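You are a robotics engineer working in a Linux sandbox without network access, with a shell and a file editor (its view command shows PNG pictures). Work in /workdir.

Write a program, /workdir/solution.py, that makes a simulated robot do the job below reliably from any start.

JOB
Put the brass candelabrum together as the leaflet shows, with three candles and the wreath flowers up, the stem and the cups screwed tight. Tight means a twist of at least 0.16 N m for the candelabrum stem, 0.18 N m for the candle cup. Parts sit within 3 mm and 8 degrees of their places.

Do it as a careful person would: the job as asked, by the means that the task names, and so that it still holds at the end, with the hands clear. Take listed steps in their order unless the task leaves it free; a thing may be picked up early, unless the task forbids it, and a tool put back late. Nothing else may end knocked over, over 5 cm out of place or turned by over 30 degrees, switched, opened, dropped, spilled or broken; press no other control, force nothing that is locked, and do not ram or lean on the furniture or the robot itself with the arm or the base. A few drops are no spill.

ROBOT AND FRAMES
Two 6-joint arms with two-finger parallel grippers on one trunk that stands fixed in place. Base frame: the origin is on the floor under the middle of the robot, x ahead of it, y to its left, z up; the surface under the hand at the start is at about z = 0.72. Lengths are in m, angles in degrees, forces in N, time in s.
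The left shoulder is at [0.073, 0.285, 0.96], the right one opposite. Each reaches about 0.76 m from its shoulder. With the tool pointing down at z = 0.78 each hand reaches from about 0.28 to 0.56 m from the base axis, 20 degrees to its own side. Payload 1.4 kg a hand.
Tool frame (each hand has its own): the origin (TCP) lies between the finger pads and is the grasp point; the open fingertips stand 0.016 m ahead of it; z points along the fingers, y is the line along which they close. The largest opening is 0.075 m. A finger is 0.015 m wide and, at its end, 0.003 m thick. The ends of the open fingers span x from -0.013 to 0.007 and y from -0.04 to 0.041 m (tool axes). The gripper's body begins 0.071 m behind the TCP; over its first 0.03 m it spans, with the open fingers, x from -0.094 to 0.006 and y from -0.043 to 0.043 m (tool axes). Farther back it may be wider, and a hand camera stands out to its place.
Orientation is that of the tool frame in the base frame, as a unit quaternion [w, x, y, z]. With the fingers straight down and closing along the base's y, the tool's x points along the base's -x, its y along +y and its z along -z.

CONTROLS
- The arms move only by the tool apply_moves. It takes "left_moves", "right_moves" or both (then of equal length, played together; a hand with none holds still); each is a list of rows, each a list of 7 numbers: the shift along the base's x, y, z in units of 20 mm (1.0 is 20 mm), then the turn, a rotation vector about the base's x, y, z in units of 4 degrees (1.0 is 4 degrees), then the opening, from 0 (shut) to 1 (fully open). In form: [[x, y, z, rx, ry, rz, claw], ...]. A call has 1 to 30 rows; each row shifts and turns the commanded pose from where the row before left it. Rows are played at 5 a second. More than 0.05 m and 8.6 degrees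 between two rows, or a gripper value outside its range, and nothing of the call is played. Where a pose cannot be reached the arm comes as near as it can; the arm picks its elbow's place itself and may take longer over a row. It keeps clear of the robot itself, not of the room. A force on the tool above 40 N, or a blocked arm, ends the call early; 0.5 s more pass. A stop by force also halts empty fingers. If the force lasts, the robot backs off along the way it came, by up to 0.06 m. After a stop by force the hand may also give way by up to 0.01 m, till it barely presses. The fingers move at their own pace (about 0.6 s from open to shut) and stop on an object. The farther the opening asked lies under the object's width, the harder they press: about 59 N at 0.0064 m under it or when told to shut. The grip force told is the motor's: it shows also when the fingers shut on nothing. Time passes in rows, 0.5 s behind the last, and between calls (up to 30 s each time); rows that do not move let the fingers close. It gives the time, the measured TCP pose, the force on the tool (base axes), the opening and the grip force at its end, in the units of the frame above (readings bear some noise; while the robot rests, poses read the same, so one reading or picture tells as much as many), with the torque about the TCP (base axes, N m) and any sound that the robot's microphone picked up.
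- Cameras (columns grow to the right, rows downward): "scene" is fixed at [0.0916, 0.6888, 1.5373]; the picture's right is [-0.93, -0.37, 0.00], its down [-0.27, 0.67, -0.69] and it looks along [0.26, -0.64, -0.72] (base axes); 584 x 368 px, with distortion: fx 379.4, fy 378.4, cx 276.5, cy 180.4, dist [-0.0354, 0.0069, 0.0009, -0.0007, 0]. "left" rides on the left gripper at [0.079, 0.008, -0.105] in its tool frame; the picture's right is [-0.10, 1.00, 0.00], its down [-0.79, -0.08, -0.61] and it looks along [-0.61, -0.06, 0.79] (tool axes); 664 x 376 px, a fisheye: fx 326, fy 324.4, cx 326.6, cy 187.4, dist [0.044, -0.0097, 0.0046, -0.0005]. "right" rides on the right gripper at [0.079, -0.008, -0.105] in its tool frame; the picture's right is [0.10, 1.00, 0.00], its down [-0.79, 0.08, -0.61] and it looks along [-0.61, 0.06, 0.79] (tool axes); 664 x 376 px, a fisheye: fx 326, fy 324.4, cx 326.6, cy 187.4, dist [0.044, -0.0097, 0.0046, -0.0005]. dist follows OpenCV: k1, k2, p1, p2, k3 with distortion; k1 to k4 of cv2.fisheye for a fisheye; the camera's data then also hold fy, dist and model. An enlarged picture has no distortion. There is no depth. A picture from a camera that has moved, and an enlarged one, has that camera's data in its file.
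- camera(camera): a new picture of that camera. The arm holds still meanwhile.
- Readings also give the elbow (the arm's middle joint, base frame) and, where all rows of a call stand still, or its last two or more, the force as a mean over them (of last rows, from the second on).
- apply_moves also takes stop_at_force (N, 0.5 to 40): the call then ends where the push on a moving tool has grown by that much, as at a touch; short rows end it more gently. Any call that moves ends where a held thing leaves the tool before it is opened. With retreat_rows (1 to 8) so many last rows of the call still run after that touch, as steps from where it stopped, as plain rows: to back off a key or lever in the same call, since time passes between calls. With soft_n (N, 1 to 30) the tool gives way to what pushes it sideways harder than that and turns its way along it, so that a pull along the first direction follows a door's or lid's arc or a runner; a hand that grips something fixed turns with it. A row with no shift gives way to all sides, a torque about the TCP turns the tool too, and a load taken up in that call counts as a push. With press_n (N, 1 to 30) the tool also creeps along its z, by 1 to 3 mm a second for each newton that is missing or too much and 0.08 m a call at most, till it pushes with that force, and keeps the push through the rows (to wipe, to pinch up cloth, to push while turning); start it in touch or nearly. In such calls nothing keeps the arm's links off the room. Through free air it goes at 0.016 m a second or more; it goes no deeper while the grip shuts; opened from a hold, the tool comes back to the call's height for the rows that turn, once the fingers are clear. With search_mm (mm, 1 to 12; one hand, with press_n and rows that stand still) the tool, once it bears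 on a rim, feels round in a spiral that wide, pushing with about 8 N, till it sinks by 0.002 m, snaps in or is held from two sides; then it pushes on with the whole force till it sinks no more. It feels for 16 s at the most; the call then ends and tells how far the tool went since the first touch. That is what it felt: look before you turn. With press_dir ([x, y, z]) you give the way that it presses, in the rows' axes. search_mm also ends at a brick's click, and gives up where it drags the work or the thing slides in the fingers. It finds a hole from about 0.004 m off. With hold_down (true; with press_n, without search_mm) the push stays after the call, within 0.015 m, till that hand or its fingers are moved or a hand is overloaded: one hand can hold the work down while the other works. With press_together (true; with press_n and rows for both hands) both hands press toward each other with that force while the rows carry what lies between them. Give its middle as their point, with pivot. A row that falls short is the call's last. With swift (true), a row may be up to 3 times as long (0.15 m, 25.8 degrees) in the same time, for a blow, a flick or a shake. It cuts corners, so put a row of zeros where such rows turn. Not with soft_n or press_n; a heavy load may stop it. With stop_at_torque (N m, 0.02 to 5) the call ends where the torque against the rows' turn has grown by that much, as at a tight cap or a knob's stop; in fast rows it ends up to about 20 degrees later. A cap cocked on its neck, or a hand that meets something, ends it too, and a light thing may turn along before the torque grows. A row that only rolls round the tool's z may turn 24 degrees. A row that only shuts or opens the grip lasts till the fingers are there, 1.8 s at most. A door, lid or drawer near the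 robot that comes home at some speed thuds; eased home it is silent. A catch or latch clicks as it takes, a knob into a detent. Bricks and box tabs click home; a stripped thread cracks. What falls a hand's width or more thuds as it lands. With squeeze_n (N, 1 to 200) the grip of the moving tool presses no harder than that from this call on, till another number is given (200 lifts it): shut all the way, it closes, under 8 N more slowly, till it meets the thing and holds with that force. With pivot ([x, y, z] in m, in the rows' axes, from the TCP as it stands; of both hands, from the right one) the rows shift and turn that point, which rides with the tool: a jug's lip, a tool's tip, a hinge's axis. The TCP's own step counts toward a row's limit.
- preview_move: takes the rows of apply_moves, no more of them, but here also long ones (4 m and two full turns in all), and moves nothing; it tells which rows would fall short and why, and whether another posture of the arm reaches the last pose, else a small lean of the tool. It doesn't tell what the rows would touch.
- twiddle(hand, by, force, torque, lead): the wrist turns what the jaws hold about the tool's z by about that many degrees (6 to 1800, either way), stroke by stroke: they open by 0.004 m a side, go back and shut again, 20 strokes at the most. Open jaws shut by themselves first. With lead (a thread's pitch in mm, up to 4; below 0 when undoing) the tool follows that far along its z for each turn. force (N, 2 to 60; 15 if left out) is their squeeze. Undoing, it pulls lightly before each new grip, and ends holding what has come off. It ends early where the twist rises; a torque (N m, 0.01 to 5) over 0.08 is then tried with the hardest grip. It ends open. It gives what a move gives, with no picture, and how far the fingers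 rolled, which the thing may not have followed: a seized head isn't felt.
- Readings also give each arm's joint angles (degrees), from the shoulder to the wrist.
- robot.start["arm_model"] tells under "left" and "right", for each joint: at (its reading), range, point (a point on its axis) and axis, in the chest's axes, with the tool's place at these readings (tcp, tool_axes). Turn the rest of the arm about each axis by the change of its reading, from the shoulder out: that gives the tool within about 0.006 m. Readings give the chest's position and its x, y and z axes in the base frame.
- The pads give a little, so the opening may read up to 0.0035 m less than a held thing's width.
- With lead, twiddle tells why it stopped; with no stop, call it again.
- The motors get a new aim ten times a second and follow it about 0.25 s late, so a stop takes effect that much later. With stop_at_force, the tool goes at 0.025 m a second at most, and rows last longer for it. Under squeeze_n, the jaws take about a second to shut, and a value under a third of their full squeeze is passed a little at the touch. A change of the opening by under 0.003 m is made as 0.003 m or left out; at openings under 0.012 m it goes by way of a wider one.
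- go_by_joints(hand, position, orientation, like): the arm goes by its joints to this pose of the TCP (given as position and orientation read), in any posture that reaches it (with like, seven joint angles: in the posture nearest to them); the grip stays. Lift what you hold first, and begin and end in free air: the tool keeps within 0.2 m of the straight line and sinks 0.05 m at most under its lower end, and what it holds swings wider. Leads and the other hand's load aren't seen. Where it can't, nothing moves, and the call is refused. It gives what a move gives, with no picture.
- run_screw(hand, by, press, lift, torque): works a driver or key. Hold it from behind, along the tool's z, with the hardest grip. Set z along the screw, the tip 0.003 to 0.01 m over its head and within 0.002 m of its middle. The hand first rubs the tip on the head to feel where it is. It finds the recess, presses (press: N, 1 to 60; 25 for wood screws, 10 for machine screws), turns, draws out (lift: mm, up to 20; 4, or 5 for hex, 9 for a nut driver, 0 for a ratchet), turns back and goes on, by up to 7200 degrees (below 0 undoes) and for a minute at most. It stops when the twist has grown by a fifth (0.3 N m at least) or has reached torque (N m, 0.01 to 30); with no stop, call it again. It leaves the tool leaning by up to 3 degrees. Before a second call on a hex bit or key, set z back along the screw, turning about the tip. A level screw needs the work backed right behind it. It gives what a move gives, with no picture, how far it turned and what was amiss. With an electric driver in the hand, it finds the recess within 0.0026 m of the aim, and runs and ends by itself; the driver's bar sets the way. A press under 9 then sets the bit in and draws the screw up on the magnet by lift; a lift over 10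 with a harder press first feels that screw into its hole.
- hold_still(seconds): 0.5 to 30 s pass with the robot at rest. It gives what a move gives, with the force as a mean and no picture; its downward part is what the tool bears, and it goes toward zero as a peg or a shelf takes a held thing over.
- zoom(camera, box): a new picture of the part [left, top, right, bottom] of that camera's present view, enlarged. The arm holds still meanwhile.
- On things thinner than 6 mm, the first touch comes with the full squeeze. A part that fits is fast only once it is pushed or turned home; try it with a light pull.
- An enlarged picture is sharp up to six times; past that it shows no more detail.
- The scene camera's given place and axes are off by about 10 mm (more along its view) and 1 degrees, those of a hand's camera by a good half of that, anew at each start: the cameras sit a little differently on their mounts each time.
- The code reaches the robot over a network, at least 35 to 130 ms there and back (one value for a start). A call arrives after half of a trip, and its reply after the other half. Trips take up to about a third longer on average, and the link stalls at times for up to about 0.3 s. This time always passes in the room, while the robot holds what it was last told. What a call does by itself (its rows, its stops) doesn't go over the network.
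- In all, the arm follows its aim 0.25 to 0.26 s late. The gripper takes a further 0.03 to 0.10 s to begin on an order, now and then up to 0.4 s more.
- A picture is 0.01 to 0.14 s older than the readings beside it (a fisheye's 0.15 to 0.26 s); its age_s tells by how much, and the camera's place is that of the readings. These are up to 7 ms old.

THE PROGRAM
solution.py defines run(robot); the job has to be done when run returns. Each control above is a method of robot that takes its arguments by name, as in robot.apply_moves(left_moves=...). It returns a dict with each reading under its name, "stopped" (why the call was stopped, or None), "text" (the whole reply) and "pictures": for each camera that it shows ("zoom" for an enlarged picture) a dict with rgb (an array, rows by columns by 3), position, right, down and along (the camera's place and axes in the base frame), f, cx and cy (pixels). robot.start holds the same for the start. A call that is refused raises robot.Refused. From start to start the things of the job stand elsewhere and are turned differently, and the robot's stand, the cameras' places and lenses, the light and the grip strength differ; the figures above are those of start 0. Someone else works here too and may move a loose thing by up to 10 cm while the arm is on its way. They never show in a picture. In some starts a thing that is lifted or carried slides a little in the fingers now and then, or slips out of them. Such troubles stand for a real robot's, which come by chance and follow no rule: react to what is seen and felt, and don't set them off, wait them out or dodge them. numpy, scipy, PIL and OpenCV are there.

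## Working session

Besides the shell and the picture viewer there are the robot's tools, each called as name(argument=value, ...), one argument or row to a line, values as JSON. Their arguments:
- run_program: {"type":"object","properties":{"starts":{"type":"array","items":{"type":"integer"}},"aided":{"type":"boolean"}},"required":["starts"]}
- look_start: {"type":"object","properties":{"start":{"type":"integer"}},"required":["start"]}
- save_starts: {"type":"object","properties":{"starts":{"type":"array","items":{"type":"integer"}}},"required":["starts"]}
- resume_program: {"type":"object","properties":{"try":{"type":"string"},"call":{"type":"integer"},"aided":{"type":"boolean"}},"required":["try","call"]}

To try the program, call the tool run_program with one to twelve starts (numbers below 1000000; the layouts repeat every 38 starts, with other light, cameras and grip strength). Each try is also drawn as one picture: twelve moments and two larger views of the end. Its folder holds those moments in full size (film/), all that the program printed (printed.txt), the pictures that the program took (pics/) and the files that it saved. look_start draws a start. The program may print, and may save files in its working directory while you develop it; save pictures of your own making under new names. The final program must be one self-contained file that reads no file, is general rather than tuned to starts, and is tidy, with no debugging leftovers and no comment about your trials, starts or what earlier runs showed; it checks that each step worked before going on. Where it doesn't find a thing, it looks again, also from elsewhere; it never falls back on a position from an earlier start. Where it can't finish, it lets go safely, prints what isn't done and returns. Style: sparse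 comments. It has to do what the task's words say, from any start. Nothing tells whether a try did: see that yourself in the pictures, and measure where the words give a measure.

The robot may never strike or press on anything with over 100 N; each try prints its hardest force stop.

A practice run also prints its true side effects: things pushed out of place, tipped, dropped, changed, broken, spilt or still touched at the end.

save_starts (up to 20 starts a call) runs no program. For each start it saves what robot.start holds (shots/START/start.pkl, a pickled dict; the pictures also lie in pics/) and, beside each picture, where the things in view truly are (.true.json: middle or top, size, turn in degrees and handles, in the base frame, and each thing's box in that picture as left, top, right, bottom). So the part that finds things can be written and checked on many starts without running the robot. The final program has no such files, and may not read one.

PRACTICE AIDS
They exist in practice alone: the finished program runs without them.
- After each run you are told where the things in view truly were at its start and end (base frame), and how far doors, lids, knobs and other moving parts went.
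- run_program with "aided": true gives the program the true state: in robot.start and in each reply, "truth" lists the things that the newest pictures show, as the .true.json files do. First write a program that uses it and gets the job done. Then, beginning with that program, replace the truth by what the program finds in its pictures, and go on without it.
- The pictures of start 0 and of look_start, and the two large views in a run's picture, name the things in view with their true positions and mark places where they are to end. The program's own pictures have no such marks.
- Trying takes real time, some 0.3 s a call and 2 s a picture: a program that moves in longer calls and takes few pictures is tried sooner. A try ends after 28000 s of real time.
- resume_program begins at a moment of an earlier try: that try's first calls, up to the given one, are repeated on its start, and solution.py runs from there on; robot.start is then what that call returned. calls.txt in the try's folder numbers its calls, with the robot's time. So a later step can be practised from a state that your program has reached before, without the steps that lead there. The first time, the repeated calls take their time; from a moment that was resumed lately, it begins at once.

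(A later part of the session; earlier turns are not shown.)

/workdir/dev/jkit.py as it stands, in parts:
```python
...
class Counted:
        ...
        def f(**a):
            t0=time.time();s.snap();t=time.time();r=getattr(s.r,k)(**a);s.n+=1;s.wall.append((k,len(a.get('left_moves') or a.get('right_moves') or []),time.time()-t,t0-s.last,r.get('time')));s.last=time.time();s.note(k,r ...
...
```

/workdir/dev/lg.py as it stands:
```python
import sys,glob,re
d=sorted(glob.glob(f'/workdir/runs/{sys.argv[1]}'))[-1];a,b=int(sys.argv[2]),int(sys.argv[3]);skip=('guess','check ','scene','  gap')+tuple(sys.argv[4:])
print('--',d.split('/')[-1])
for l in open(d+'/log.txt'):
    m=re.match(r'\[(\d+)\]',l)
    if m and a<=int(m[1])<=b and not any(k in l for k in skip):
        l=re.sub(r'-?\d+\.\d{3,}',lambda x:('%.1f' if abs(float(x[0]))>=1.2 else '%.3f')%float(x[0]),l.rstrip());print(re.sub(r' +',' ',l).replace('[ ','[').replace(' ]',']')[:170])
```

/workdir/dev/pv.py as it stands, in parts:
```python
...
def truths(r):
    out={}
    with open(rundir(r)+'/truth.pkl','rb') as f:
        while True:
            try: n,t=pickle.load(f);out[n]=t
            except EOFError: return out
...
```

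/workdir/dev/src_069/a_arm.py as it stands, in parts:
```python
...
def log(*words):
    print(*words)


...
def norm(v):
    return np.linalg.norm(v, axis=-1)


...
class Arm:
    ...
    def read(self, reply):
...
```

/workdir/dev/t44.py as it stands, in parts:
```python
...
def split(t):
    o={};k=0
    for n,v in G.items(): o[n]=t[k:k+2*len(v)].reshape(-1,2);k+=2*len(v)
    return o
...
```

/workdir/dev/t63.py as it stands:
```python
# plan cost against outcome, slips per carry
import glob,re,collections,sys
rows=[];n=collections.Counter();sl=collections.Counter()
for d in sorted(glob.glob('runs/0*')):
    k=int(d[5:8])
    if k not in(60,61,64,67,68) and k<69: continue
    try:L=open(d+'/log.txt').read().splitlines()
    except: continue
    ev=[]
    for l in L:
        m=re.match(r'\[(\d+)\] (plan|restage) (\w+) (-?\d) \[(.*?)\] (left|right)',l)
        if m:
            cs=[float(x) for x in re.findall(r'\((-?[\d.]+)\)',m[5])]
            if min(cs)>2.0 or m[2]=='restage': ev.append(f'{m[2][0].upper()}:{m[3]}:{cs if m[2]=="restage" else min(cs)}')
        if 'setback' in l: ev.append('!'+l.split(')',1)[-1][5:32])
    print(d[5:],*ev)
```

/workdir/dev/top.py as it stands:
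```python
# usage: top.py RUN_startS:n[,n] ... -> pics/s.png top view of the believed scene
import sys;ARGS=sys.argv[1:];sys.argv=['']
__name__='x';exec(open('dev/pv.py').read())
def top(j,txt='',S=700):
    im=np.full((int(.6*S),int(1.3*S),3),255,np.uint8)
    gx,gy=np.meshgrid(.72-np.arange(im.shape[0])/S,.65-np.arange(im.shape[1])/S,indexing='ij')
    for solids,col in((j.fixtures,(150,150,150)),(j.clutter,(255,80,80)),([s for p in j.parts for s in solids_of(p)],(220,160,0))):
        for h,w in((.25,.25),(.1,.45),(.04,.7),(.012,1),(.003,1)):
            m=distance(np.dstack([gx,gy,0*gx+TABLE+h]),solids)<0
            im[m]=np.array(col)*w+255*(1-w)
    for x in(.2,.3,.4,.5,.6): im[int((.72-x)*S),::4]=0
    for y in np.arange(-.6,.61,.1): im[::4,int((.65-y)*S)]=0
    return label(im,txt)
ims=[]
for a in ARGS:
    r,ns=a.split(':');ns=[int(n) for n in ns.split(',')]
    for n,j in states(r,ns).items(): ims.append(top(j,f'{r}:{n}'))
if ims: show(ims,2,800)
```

run_program(
  starts=[34,36,37,40,41,42],
  aided=true,
)

```text
start 34: the program ran to its end; ended at 1421 s after 648 calls; force stops 0; side effects: none; picture: runs/069_start34/film.png
truly, at the start (base frame, m): candelabrum foot middle [0.33, 0.076, 0.738], turned 160.0 degrees; box wreath middle [0.353, 0.259, 0.73], turned 59.0 degrees; cross arm middle [0.381, 0.446, 0.771], turned -13.0 degrees; drip pan middle [0.284, -0.069, 0.731], turned -139.0 degrees; table candle middle [0.49, -0.108, 0.783], turned -92.0 degrees; drip pan middle [0.353, -0.368, 0.726], turned 100.0 degrees; table candle middle [0.488, -0.183, 0.783], turned -92.0 degrees; drip pan middle [0.264, -0.361, 0.726], turned 132.0 degrees; table candle middle [0.486, -0.257, 0.783], turned -92.0 degrees; candelabrum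 stem middle [0.498, 0.138, 0.734], turned 87.0 degrees; candle cup middle [0.36, -0.058, 0.734], turned -54.0 degrees; candle cup middle [0.452, -0.016, 0.734], turned 92.0 degrees; candle cup middle [0.521, -0.003, 0.734], turned -92.0 degrees; drip pan board middle [0.281, -0.192, 0.731], turned -82.0 degrees; candle block middle [0.488, -0.182, 0.733], turned -92.0 degrees; rattle leaflet middle [0.671, -0.16, 0.853], turned 90.0 degrees
truly, at the end (base frame, m): candelabrum foot middle [0.33, 0.076, 0.738], turned 160.0 degrees; box wreath middle [0.331, 0.075, 0.736], turned 36.0 degrees; cross arm middle [0.33, 0.076, 0.806], turned -71.0 degrees; drip pan middle [0.301, 0.16, 0.819], turned -83.0 degrees; table candle middle [0.301, 0.159, 0.888], turned -62.0 degrees; drip pan middle [0.358, -0.007, 0.819], turned 145.0 degrees; table candle middle [0.358, -0.007, 0.888], turned -59.0 degrees; drip pan middle [0.33, 0.075, 0.843], turned 82.0 degrees; table candle middle [0.33, 0.075, 0.911], turned -44.0 degrees; candelabrum stem middle [0.33, 0.076, 0.796], turned 36.0 degrees; candle cup middle [0.359, -0.007, 0.834], turned 62.0 degrees; candle cup middle [0.33, 0.076, 0.858], turned -147.0 degrees; candle cup middle [0.301, 0.159, 0.834], turned 58.0 degrees; fork middle [0.146, -0.551, 0.766], turned 0.0 degrees; branch stand middle [0.38, 0.445, 0.759], turned -103.0 degrees; grooved post middle [0.32, 0.62, 0.784], turned 0.0 degrees
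LEFT []

start 36: the program ran to its end; ended at 1422 s after 663 calls; force stops 0; side effects: none; picture: runs/069_start36/film.png
truly, at the start (base frame, m): candelabrum foot middle [0.356, 0.146, 0.738], turned 170.0 degrees; box wreath middle [0.423, 0.335, 0.73], turned -75.0 degrees; cross arm middle [0.561, 0.578, 0.771], turned -25.0 degrees; drip pan middle [0.618, 0.042, 0.726], turned -41.0 degrees; table candle middle [0.501, 0.041, 0.783], turned -79.0 degrees; drip pan middle [0.623, 0.148, 0.726], turned 155.0 degrees; table candle middle [0.516, -0.033, 0.783], turned -79.0 degrees; drip pan middle [0.45, -0.271, 0.726], turned -149.0 degrees; table candle middle [0.531, -0.106, 0.783], turned -79.0 degrees; candelabrum stem middle [0.581, 0.33, 0.734], turned 102.0 degrees; candle cup middle [0.344, -0.008, 0.734], turned -124.0 degrees; candle cup middle [0.488, 0.118, 0.734], turned -131.0 degrees; candle cup middle [0.555, -0.231, 0.734], turned 109.0 degrees; drip pan board middle [0.41, -0.095, 0.731], turned -90.0 degrees; candle block middle [0.516, -0.033, 0.733], turned -79.0 degrees; fork middle [0.246, -0.451, 0.766], turned 0.0 degrees
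truly, at the end (base frame, m): candelabrum foot middle [0.353, 0.088, 0.738], turned 170.0 degrees; box wreath middle [0.354, 0.089, 0.736], turned -116.0 degrees; cross arm middle [0.353, 0.087, 0.806], turned -82.0 degrees; drip pan middle [0.353, 0.087, 0.843], turned -51.0 degrees; table candle middle [0.34, 0.174, 0.888], turned -59.0 degrees; drip pan middle [0.365, 0.001, 0.819], turned 118.0 degrees; table candle middle [0.353, 0.088, 0.912], turned -58.0 degrees; drip pan middle [0.341, 0.174, 0.819], turned -81.0 degrees; table candle middle [0.365, 0.0, 0.887], turned -49.0 degrees; candelabrum stem middle [0.353, 0.088, 0.796], turned 56.0 degrees; candle cup middle [0.353, 0.088, 0.858], turned -127.0 degrees; candle cup middle [0.34, 0.174, 0.834], turned 74.0 degrees; candle cup middle [0.365, 0.0, 0.834], turned -91.0 degrees; fork middle [0.246, -0.451, 0.766], turned 0.0 degrees; soup plate middle [0.288, -0.648, 0.784], turned -109.0 degrees; glass charger plate middle [0.29, -0.65, 0.77], turned -50.0 degrees
LEFT []

start 37: the program ran to its end; ended at 1478 s after 670 calls; force stops 0; side effects: none; picture: runs/069_start37/film.png
truly, at the start (base frame, m): candelabrum foot middle [0.505, 0.027, 0.738], turned 78.0 degrees; box wreath middle [0.327, 0.22, 0.73], turned -79.0 degrees; cross arm middle [0.481, 0.349, 0.771], turned 1.0 degrees; drip pan middle [0.312, 0.064, 0.726], turned 7.0 degrees; table candle middle [0.513, -0.229, 0.783], turned -86.0 degrees; drip pan middle [0.266, -0.007, 0.726], turned 89.0 degrees; table candle middle [0.518, -0.303, 0.783], turned -86.0 degrees; drip pan middle [0.349, -0.368, 0.731], turned 24.0 degrees; table candle middle [0.523, -0.378, 0.783], turned -86.0 degrees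; candelabrum stem middle [0.481, 0.22, 0.734], turned -163.0 degrees; candle cup middle [0.283, -0.294, 0.734], turned -91.0 degrees; candle cup middle [0.388, -0.063, 0.734], turned -93.0 degrees; candle cup middle [0.442, -0.289, 0.734], turned 131.0 degrees; drip pan board middle [0.36, -0.245, 0.731], turned -90.0 degrees; candle block middle [0.518, -0.303, 0.733], turned -86.0 degrees; branch stand middle [0.481, 0.349, 0.759], turned -89.0 degrees
truly, at the end (base frame, m): candelabrum foot middle [0.411, 0.032, 0.738], turned 77.0 degrees; box wreath middle [0.411, 0.031, 0.736], turned -52.0 degrees; cross arm middle [0.41, 0.032, 0.806], turned -81.0 degrees; drip pan middle [0.397, 0.119, 0.819], turned 17.0 degrees; table candle middle [0.424, -0.056, 0.888], turned -58.0 degrees; drip pan middle [0.425, -0.056, 0.819], turned 58.0 degrees; table candle middle [0.396, 0.118, 0.888], turned -36.0 degrees; drip pan middle [0.411, 0.031, 0.843], turned 172.0 degrees; table candle middle [0.411, 0.032, 0.912], turned -36.0 degrees; candelabrum stem middle [0.411, 0.032, 0.796], turned 61.0 degrees; candle cup middle [0.424, -0.055, 0.834], turned -145.0 degrees; candle cup middle [0.411, 0.032, 0.858], turned -120.0 degrees; candle cup middle [0.396, 0.119, 0.834], turned 164.0 degrees; grooved post middle [0.37, 0.57, 0.784], turned 0.0 degrees; fork middle [0.195, -0.601, 0.766], turned 0.0 degrees; drip pan board middle [0.36, -0.245, 0.731], turned -90.0 degrees
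LEFT []

start 40: the program ran to its end; ended at 1686 s after 751 calls; force stops 0; side effects: none; picture: runs/069_start40/film.png
truly, at the start (base frame, m): candelabrum foot middle [0.332, -0.065, 0.738], turned 34.0 degrees; box wreath middle [0.286, 0.179, 0.73], turned 93.0 degrees; cross arm middle [0.398, 0.378, 0.771], turned 0.0 degrees; drip pan middle [0.483, -0.061, 0.726], turned 171.0 degrees; table candle middle [0.475, -0.253, 0.783], turned -88.0 degrees; drip pan middle [0.21, -0.381, 0.726], turned 106.0 degrees; table candle middle [0.477, -0.328, 0.783], turned -88.0 degrees; drip pan middle [0.301, -0.34, 0.734], turned -81.0 degrees; table candle middle [0.479, -0.403, 0.783], turned -88.0 degrees; candelabrum stem middle [0.426, 0.233, 0.734], turned 156.0 degrees; candle cup middle [0.363, -0.449, 0.734], turned -59.0 degrees; candle cup middle [0.377, -0.268, 0.734], turned 133.0 degrees; candle cup middle [0.485, -0.171, 0.734], turned -96.0 degrees; drip pan board middle [0.31, -0.295, 0.731], turned -90.0 degrees; candle block middle [0.477, -0.328, 0.733], turned -88.0 degrees; rattle leaflet middle [0.671, -0.26, 0.853], turned 90.0 degrees
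truly, at the end (base frame, m): candelabrum foot middle [0.332, -0.066, 0.738], turned 33.0 degrees; box wreath middle [0.332, -0.066, 0.736], turned 113.0 degrees; cross arm middle [0.332, -0.066, 0.806], turned -89.0 degrees; drip pan middle [0.333, -0.153, 0.819], turned -100.0 degrees; table candle middle [0.332, -0.153, 0.888], turned -137.0 degrees; drip pan middle [0.333, -0.066, 0.843], turned 75.0 degrees; table candle middle [0.33, 0.022, 0.888], turned -33.0 degrees; drip pan middle [0.331, 0.022, 0.819], turned 57.0 degrees; table candle middle [0.332, -0.067, 0.911], turned -28.0 degrees; candelabrum stem middle [0.332, -0.066, 0.796], turned 34.0 degrees; candle cup middle [0.332, -0.066, 0.858], turned -65.0 degrees; candle cup middle [0.331, 0.022, 0.834], turned 7.0 degrees; candle cup middle [0.333, -0.154, 0.834], turned -104.0 degrees; grooved post middle [0.32, 0.52, 0.784], turned 0.0 degrees; grooved post middle [0.32, 0.58, 0.784], turned 90.0 degrees; drip pan board middle [0.31, -0.295, 0.731], turned -90.0 degrees
LEFT []

start 41: the program ran to its end; ended at 1429 s after 636 calls; force stops 0; side effects: none; picture: runs/069_start41/film.png
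truly, at the start (base frame, m): candelabrum foot middle [0.461, -0.03, 0.738], turned 102.0 degrees; box wreath middle [0.381, 0.2, 0.73], turned 115.0 degrees; cross arm middle [0.406, 0.358, 0.771], turned 1.0 degrees; drip pan middle [0.275, -0.039, 0.726], turned -60.0 degrees; table candle middle [0.535, -0.236, 0.783], turned -88.0 degrees; drip pan middle [0.404, -0.334, 0.726], turned 104.0 degrees; table candle middle [0.537, -0.311, 0.783], turned -88.0 degrees; drip pan middle [0.567, -0.471, 0.726], turned 43.0 degrees; table candle middle [0.539, -0.386, 0.783], turned -88.0 degrees; candelabrum stem middle [0.581, 0.016, 0.734], turned -74.0 degrees; candle cup middle [0.42, -0.152, 0.734], turned -18.0 degrees; candle cup middle [0.428, -0.467, 0.734], turned -113.0 degrees; candle cup middle [0.306, -0.152, 0.734], turned -158.0 degrees; drip pan board middle [0.359, -0.303, 0.731], turned -124.0 degrees; candle block middle [0.537, -0.311, 0.733], turned -88.0 degrees; branch stand middle [0.406, 0.358, 0.759], turned -89.0 degrees
truly, at the end (base frame, m): candelabrum foot middle [0.384, 0.008, 0.738], turned 101.0 degrees; box wreath middle [0.384, 0.008, 0.736], turned 111.0 degrees; cross arm middle [0.384, 0.009, 0.806], turned -61.0 degrees; drip pan middle [0.342, 0.086, 0.819], turned -20.0 degrees; table candle middle [0.426, -0.069, 0.888], turned -69.0 degrees; drip pan middle [0.426, -0.069, 0.819], turned 158.0 degrees; table candle middle [0.341, 0.086, 0.888], turned -28.0 degrees; drip pan middle [0.383, 0.009, 0.843], turned 105.0 degrees; table candle middle [0.384, 0.008, 0.912], turned -27.0 degrees; candelabrum stem middle [0.384, 0.008, 0.796], turned -145.0 degrees; candle cup middle [0.426, -0.069, 0.834], turned 47.0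 degrees; candle cup middle [0.342, 0.086, 0.834], turned -114.0 degrees; candle cup middle [0.384, 0.008, 0.858], turned -123.0 degrees; grooved post middle [0.37, 0.52, 0.784], turned 0.0 degrees; branch stand middle [0.405, 0.357, 0.759], turned -89.0 degrees; drip pan board middle [0.359, -0.303, 0.731], turned -124.0 degrees
LEFT []

start 42: the program ran to its end; ended at 1692 s after 767 calls; force stops 0; side effects: none; picture: runs/069_start42/film.png
truly, at the start (base frame, m): candelabrum foot middle [0.446, 0.209, 0.738], turned -5.0 degrees; box wreath middle [0.27, 0.301, 0.73], turned -139.0 degrees; cross arm middle [0.363, 0.497, 0.771], turned -8.0 degrees; drip pan middle [0.278, -0.124, 0.731], turned 62.0 degrees; table candle middle [0.473, -0.021, 0.783], turned -92.0 degrees; drip pan middle [0.404, -0.362, 0.726], turned 140.0 degrees; table candle middle [0.47, -0.096, 0.783], turned -92.0 degrees; drip pan middle [0.29, -0.349, 0.726], turned 112.0 degrees; table candle middle [0.468, -0.171, 0.783], turned -92.0 degrees; candelabrum stem middle [0.303, 0.134, 0.734], turned -140.0 degrees; candle cup middle [0.389, -0.242, 0.734], turned -175.0 degrees; candle cup middle [0.251, 0.022, 0.734], turned 42.0 degrees; candle cup middle [0.24, -0.28, 0.734], turned 166.0 degrees; drip pan board middle [0.31, -0.195, 0.731], turned -90.0 degrees; candle block middle [0.47, -0.096, 0.733], turned -92.0 degrees; rattle leaflet middle [0.671, -0.16, 0.853], turned 90.0 degrees
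truly, at the end (base frame, m): candelabrum foot middle [0.354, 0.013, 0.738], turned -25.0 degrees; box wreath middle [0.352, 0.015, 0.736], turned -134.0 degrees; cross arm middle [0.354, 0.013, 0.806], turned -90.0 degrees; drip pan middle [0.355, 0.102, 0.819], turned -72.0 degrees; table candle middle [0.354, 0.013, 0.911], turned -86.0 degrees; drip pan middle [0.354, -0.075, 0.819], turned -178.0 degrees; table candle middle [0.354, 0.101, 0.888], turned -63.0 degrees; drip pan middle [0.354, 0.013, 0.843], turned -144.0 degrees; table candle middle [0.353, -0.075, 0.888], turned -71.0 degrees; candelabrum stem middle [0.354, 0.013, 0.796], turned 106.0 degrees; candle cup middle [0.353, -0.075, 0.834], turned -118.0 degrees; candle cup middle [0.354, 0.013, 0.858], turned 45.0 degrees; candle cup middle [0.354, 0.101, 0.834], turned -143.0 degrees; fork middle [0.146, -0.551, 0.766], turned 0.0 degrees; branch stand middle [0.362, 0.497, 0.759], turned -98.0 degrees; grooved post middle [0.32, 0.62, 0.784], turned 0.0 degrees
LEFT []
```

```bash
cd /workdir; python3 dev/t58.py 069 | cut -c1-200; python3 dev/t63.py | grep 069; grep -h -E "wreath" runs/069_start42/log.txt | cut -c1-220 | tail -12; cat > dev/t65.py <<'E'
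# true wreath offset over time
import sys,glob;A=sys.argv[1:];sys.argv=['']
exec(open('dev/top.py').read())
for r in sorted(d[5:] for a in A for d in glob.glob(f'runs/{a}*')):
    T=truths(r);out=[];last=None
    for n,t in T.items():
        w=[k for k in t if 'wreath' in k['name']];f=[k for k in t if 'foot' in k['name']]
        if w and f:
            d=(np.array(w[0]['centre'])-f[0]['centre'])*1e3
            if norm(d)<8 and (last is None or norm(d-last)>.5): out.append((n,np.round(d,1).tolist()));last=d
    print(r,round(norm(last[:2]),1) if out else '',out[-4:])
E
timeout 500 python3 dev/t65.py 069 068 067 064 061 060
```

```text
069_start34 stem0:1080+1 cup0:1096-1 cup1:1086+0 cup-1:1085+0
069_start36 stem0:1080+0 cup0:1091-1 cup1:1084+0 cup-1:1089+0
069_start37 stem0:1080-1 cup0:1087+0 cup1:1079+0 cup-1:1085+0
069_start40 stem0:1080-1 cup0:1096+0 cup1:1082+0 cup-1:1082+0
069_start41 stem0:1080-1 cup0:1088-1 cup1:1082+0 cup-1:1085+0
069_start42 stem0:1080-1 cup0:1097+0 cup1:1081+1 cup-1:1084+0
069_start34 P:cross:2.26 R:cup:[2.65]
069_start36
069_start37 P:cross:2.25 R:cup:[2.69]
069_start40 !wreath is not where it was P:wreath:2.03 R:cup:[3.1]
069_start41 P:stem:2.15
069_start42 P:stem:2.11 !cup slipped out
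[60]   guess wreath 0.75 0.8
[79] scene [('foot', [0.434, 0.206, 0.738], 0), ('stem', [0.291, 0.132, 0.735], 90), ('pan', [0.387, -0.362, 0.727], 1), ('pan', [0.275, -0.348, 0.728], 1), ('wreath', [0.259, 0.299, 0.731], 0), ('cup', [0.374, -0.244, 0
[197] plan wreath 0 [np.float64(1.99)] left (array([0.342 , 0.0096, 0.7305]), array([0., 0., 1.]))
[200]   refine wreath 1 1.0 [0.5454 0.3781 0.0484] [ 0. -0.  1.]
[201] pick wreath left [-0.1927  0.0635  0.939 ] tilt 14.0 [ 0.     -0.0422  0.0298]
[209]   measure wreath 2 [0.88 0.82] 3.4 sd [0. 0. 0.] hold [-0.9  0.1 -2.2] [ 2.9  2.4 -0.6] base [1.6 2.5 0.3] None
[215]   measure wreath 2 [0.88 0.82] 2.3 sd [0. 0. 0.] hold [-0.6 -0.3  0.1] [ 0.7 -0.2  0. ] base [-0.9 -1.2 -0. ] None
[215]   wreath 3 [1.6931 0.4732 3.3099]
[232]   measure wreath 2 [0.88 0.82] 2.2 sd [0. 0. 0.] hold [ 0.9  0.6 -0.1] [ 0.1  0.1 -0. ] base [-0.2  1.   0.4] None
[232]   sits wreath [-1.0837  1.5695 -0.4699] 0.2
[232] == done ('wreath', 0)
[601] scene [('foot', [0.341, 0.012, 0.739], 1), ('stem', [0.341, 0.012, 0.797], 1), ('pan', [0.343, -0.076, 0.82], 1), ('pan', [0.342, 0.012, 0.844], 1), ('wreath', [0.341, 0.012, 0.738], 1), ('cross', [0.342, 0.012, 0.
060_start0 1.4 [(560, [0.0, -1.0, -2.0]), (630, [-1.0, -1.0, -2.0]), (692, [0.0, -1.0, -2.0]), (716, [-1.0, -1.0, -2.0])]
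060_start1 1.0 [(564, [1.0, 1.0, -2.0]), (574, [1.0, 0.0, -2.0]), (727, [1.0, 1.0, -2.0]), (804, [1.0, 0.0, -2.0])]
060_start28 1.0 [(185, [0.0, 0.0, -2.0]), (352, [0.0, 0.0, -1.0]), (355, [0.0, 0.0, -2.0]), (492, [0.0, 1.0, -2.0])]
060_start5 2.2 [(449, [2.0, 0.0, -2.0]), (452, [2.0, 0.0, -1.0]), (530, [2.0, 0.0, -2.0]), (751, [2.0, 1.0, -2.0])]
060_start6 1.4 [(183, [0.0, -1.0, 3.0]), (188, [1.0, -1.0, -2.0])]
060_start7 2.0 [(184, [1.0, -1.0, 3.0]), (188, [1.0, -1.0, -2.0]), (519, [1.0, 0.0, -2.0]), (639, [2.0, 0.0, -2.0])]
061_start12 1.4 [(216, [1.0, 0.0, 3.0]), (221, [1.0, 0.0, -2.0]), (375, [1.0, 1.0, -2.0])]
061_start13  []
061_start14 1.4 [(313, [1.0, 0.0, -2.0]), (476, [1.0, -1.0, -2.0]), (544, [1.0, 0.0, -2.0]), (596, [1.0, -1.0, -2.0])]
061_start15 0.0 [(204, [1.0, 0.0, -2.0]), (361, [0.0, 0.0, -2.0]), (505, [0.0, 1.0, -2.0]), (572, [0.0, 0.0, -2.0])]
061_start16 1.4 [(311, [0.0, -1.0, 4.0]), (316, [1.0, 0.0, 3.0]), (321, [1.0, 0.0, -2.0]), (737, [1.0, -1.0, -2.0])]
061_start9 2.0 [(181, [0.0, 1.0, -2.0]), (328, [0.0, 2.0, -2.0]), (411, [0.0, 1.0, -2.0]), (566, [0.0, 2.0, -2.0])]
064_start51 1.0 [(218, [0.0, -2.0, 5.0]), (225, [1.0, 0.0, 0.0]), (230, [1.0, 0.0, -2.0])]
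064_start55 1.0 [(379, [1.0, 0.0, 1.0]), (384, [1.0, 0.0, -2.0]), (746, [1.0, 1.0, -2.0]), (889, [0.0, 1.0, -2.0])]
064_start56 2.2 [(197, [2.0, 1.0, 1.0]), (207, [1.0, 1.0, 1.0]), (212, [1.0, 1.0, -2.0]), (585, [1.0, 2.0, -2.0])]
064_start57 1.4 [(194, [0.0, -1.0, 2.0]), (199, [1.0, -1.0, -2.0]), (634, [1.0, -2.0, -2.0]), (671, [1.0, -1.0, -2.0])]
064_start58 2.0 [(195, [1.0, 0.0, 3.0]), (200, [2.0, 0.0, -2.0]), (305, [2.0, -1.0, -2.0]), (419, [2.0, 0.0, -2.0])]
064_start59 2.2 [(374, [2.0, -3.0, 6.0]), (379, [1.0, -2.0, -2.0]), (616, [1.0, -1.0, -2.0]), (695, [1.0, -2.0, -2.0])]
067_start22 1.4 [(234, [0.0, 1.0, -2.0]), (554, [-1.0, 1.0, -2.0]), (612, [-1.0, 2.0, -2.0]), (674, [-1.0, 1.0, -2.0])]
067_start23 1.0 [(175, [1.0, 0.0, 3.0]), (180, [1.0, -1.0, -2.0]), (373, [1.0, -1.0, -1.0]), (428, [1.0, 0.0, -2.0])]
067_start24 1.4 [(273, [1.0, 2.0, -2.0]), (420, [1.0, 1.0, -2.0]), (578, [1.0, 2.0, -2.0]), (597, [1.0, 1.0, -2.0])]
067_start25 1.0 [(257, [1.0, 0.0, 3.0]), (262, [1.0, -1.0, -2.0]), (392, [1.0, 0.0, -2.0])]
067_start26 1.0 [(250, [1.0, 0.0, 4.0]), (255, [0.0, 0.0, -2.0]), (477, [0.0, -1.0, -2.0])]
067_start27 1.0 [(232, [0.0, 0.0, 2.0]), (237, [1.0, 0.0, -2.0]), (378, [1.0, 0.0, -1.0]), (381, [1.0, 0.0, -2.0])]
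068_start29 1.4 [(622, [1.0, 0.0, -2.0]), (672, [0.0, 1.0, -2.0]), (700, [1.0, 0.0, -2.0]), (748, [1.0, 1.0, -2.0])]
068_start30 1.0 [(223, [1.0, -1.0, 3.0]), (228, [1.0, 0.0, -2.0])]
068_start31 0.0 [(407, [0.0, 0.0, 3.0]), (412, [0.0, 0.0, -2.0]), (599, [0.0, -1.0, -2.0]), (673, [0.0, 0.0, -2.0])]
068_start32 1.4 [(254, [0.0, 0.0, 4.0]), (259, [0.0, -1.0, -2.0]), (483, [1.0, -1.0, -1.0]), (486, [1.0, -1.0, -2.0])]
068_start33 1.0 [(244, [0.0, -1.0, 2.0]), (249, [0.0, -1.0, -2.0]), (472, [-1.0, -1.0, -2.0]), (522, [0.0, -1.0, -2.0])]
068_start35 1.4 [(210, [0.0, -1.0, 2.0]), (214, [1.0, 1.0, 2.0]), (219, [1.0, 1.0, -2.0])]
069_start34 1.4 [(182, [1.0, 0.0, 2.0]), (187, [1.0, 0.0, -2.0]), (494, [1.0, -1.0, -2.0])]
069_start36 1.4 [(220, [1.0, 1.0, 2.0]), (225, [1.0, 1.0, -2.0]), (496, [1.0, 2.0, -2.0]), (517, [1.0, 1.0, -2.0])]
069_start37 1.0 [(359, [1.0, -1.0, -2.0]), (480, [1.0, 0.0, -2.0]), (510, [1.0, -1.0, -2.0]), (563, [0.0, -1.0, -2.0])]
069_start40 0.0 [(265, [1.0, -1.0, 0.0]), (270, [0.0, 0.0, -2.0]), (507, [1.0, 0.0, -2.0]), (555, [0.0, 0.0, -2.0])]
069_start41 0.0 [(197, [0.0, -1.0, -2.0]), (332, [0.0, 0.0, -2.0]), (421, [0.0, -1.0, -2.0]), (483, [0.0, 0.0, -2.0])]
069_start42 2.8 [(214, [2.0, 1.0, 2.0]), (231, [-1.0, 2.0, -2.0]), (466, [-1.0, 1.0, -2.0]), (532, [-2.0, 2.0, -2.0])]
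```

```bash
cd /workdir && cat > dev/t66.py <<'E'
import sys,glob,re;A=sys.argv[1:];sys.argv=['']
exec(open('dev/top.py').read())
E=[]
for r in sorted(d[5:] for a in A for d in glob.glob(f'runs/{a}*')):
    L=[l for l in open(f'runs/{r}/log.txt') if 'sits wreath' in l]
    if not L: continue
    n0=int(L[-1][1:].split(']')[0]);m=np.array(L[-1].split('[')[2].split(']')[0].split(),float)
    hand=[l for l in open(f'runs/{r}/log.txt') if 'pick wreath' in l][-1].split()[3]
    D=[]
    for n,t in truths(r).items():
        w=[k for k in t if 'wreath' in k['name']];f=[k for k in t if 'foot' in k['name']]
        if w and f and n>=n0: D.append((np.array(w[0]['centre'])-f[0]['centre'])*1e3)
    d=np.mean(np.unique(np.round(D),axis=0),0);E.append(np.r_[d[:2],m[:2]]);print(r,hand,len(L),np.round(m[:2],1),np.round(d[:2],1))
E=np.array(E);print(E.mean(0),E.std(0),(E[:,:2]-E[:,2:]).mean(0),(E[:,:2]-E[:,2:]).std(0))
E
timeout 500 python3 dev/t66.py 069 068 067 064 061 060; python3 dev/lg.py 069_start42 209 232 | cut -c1-200
```

```text
060_start0 left 1 [-0.8 -0.9] [-0.5 -1. ]
060_start1 left 1 [1.3 0.1] [1.  0.5]
060_start28 left 1 [-0.   0.5] [0.  0.3]
060_start5 left 1 [2.  0.1] [2.  0.3]
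060_start6 left 1 [ 1.3 -0.4] [ 1. -1.]
060_start7 left 1 [ 1.1 -0.6] [ 1.3 -0.3]
061_start12 left 1 [1.3 0.6] [1.  0.5]
061_start14 left 1 [ 1.  -0.8] [ 1.  -0.5]
061_start15 left 1 [ 0.7 -0.4] [0.3 0.3]
061_start16 left 1 [0.9 0.3] [ 1.  -0.5]
061_start9 left 1 [-0.1  1.4] [0.  1.5]
064_start51 left 1 [ 0.5 -0.1] [1. 0.]
064_start55 left 1 [0.4 0.7] [0.7 0.7]
064_start56 left 1 [0.6 1.9] [1.  1.5]
064_start57 right 1 [ 0.9 -0.5] [ 1.  -1.5]
064_start58 left 1 [1.9 0.3] [ 2.  -0.5]
064_start59 left 2 [ 0.7 -1.1] [ 1.  -1.5]
067_start22 left 1 [-0.8  1.4] [-0.7  1.3]
067_start23 left 1 [ 0.9 -0.2] [ 1.  -0.7]
067_start24 left 1 [0.8 0.7] [1.  1.5]
067_start25 left 1 [ 0.7 -0.3] [ 1.  -0.5]
067_start26 left 1 [-0.7 -0.9] [ 0.  -0.5]
067_start27 left 1 [ 0.5 -0.7] [1. 0.]
068_start29 left 1 [1.  0.5] [0.8 0.8]
068_start30 left 1 [0.6 0.2] [1. 0.]
068_start31 right 5 [ 0.2 -0.4] [ 0.  -0.5]
068_start32 left 1 [ 0.8 -1.4] [ 0.7 -1. ]
068_start33 left 1 [ 0.  -0.8] [-0.5 -1. ]
068_start35 left 1 [1.3 1.4] [1. 1.]
069_start34 left 1 [1.1 0.2] [ 1.  -0.5]
069_start36 left 1 [1.2 1.1] [1.  1.5]
069_start37 left 1 [ 1.2 -0.6] [ 0.7 -0.7]
069_start40 left 1 [-0.3 -0.1] [0.5 0. ]
069_start41 left 1 [-0.2 -0.7] [ 0.  -0.5]
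069_start42 left 1 [-1.1  1.6] [-1.3  1.7]
[0.6548 0.0214 0.592  0.0606] [0.6918 0.8925 0.7312 0.8126] [ 0.0627 -0.0392] [0.3107 0.43  ]
-- 069_start42
[209] measure wreath 2 [0.88 0.82] 3.4 sd [0. 0. 0.] hold [-0.9 0.1 -2.2] [2.9 2.4 -0.6] base [1.6 2.5 0.3] None
[215] measure wreath 2 [0.88 0.82] 2.3 sd [0. 0. 0.] hold [-0.6 -0.3 0.1] [0.7 -0.2 0.] base [-0.9 -1.2 -0.] None
[215] wreath 3 [1.7 0.473 3.3]
[232] measure wreath 2 [0.88 0.82] 2.2 sd [0. 0. 0.] hold [0.9 0.6 -0.1] [0.1 0.1 -0.] base [-0.2 1. 0.4] None
[232] sits wreath [-1.084 1.6 -0.470] 0.2
[232] == done ('wreath', 0)
[232] plan cross 0 [np.float64(0.9)] left (array([0.343, 0.011, 0.818]), array([0., 0., 1.]))
```

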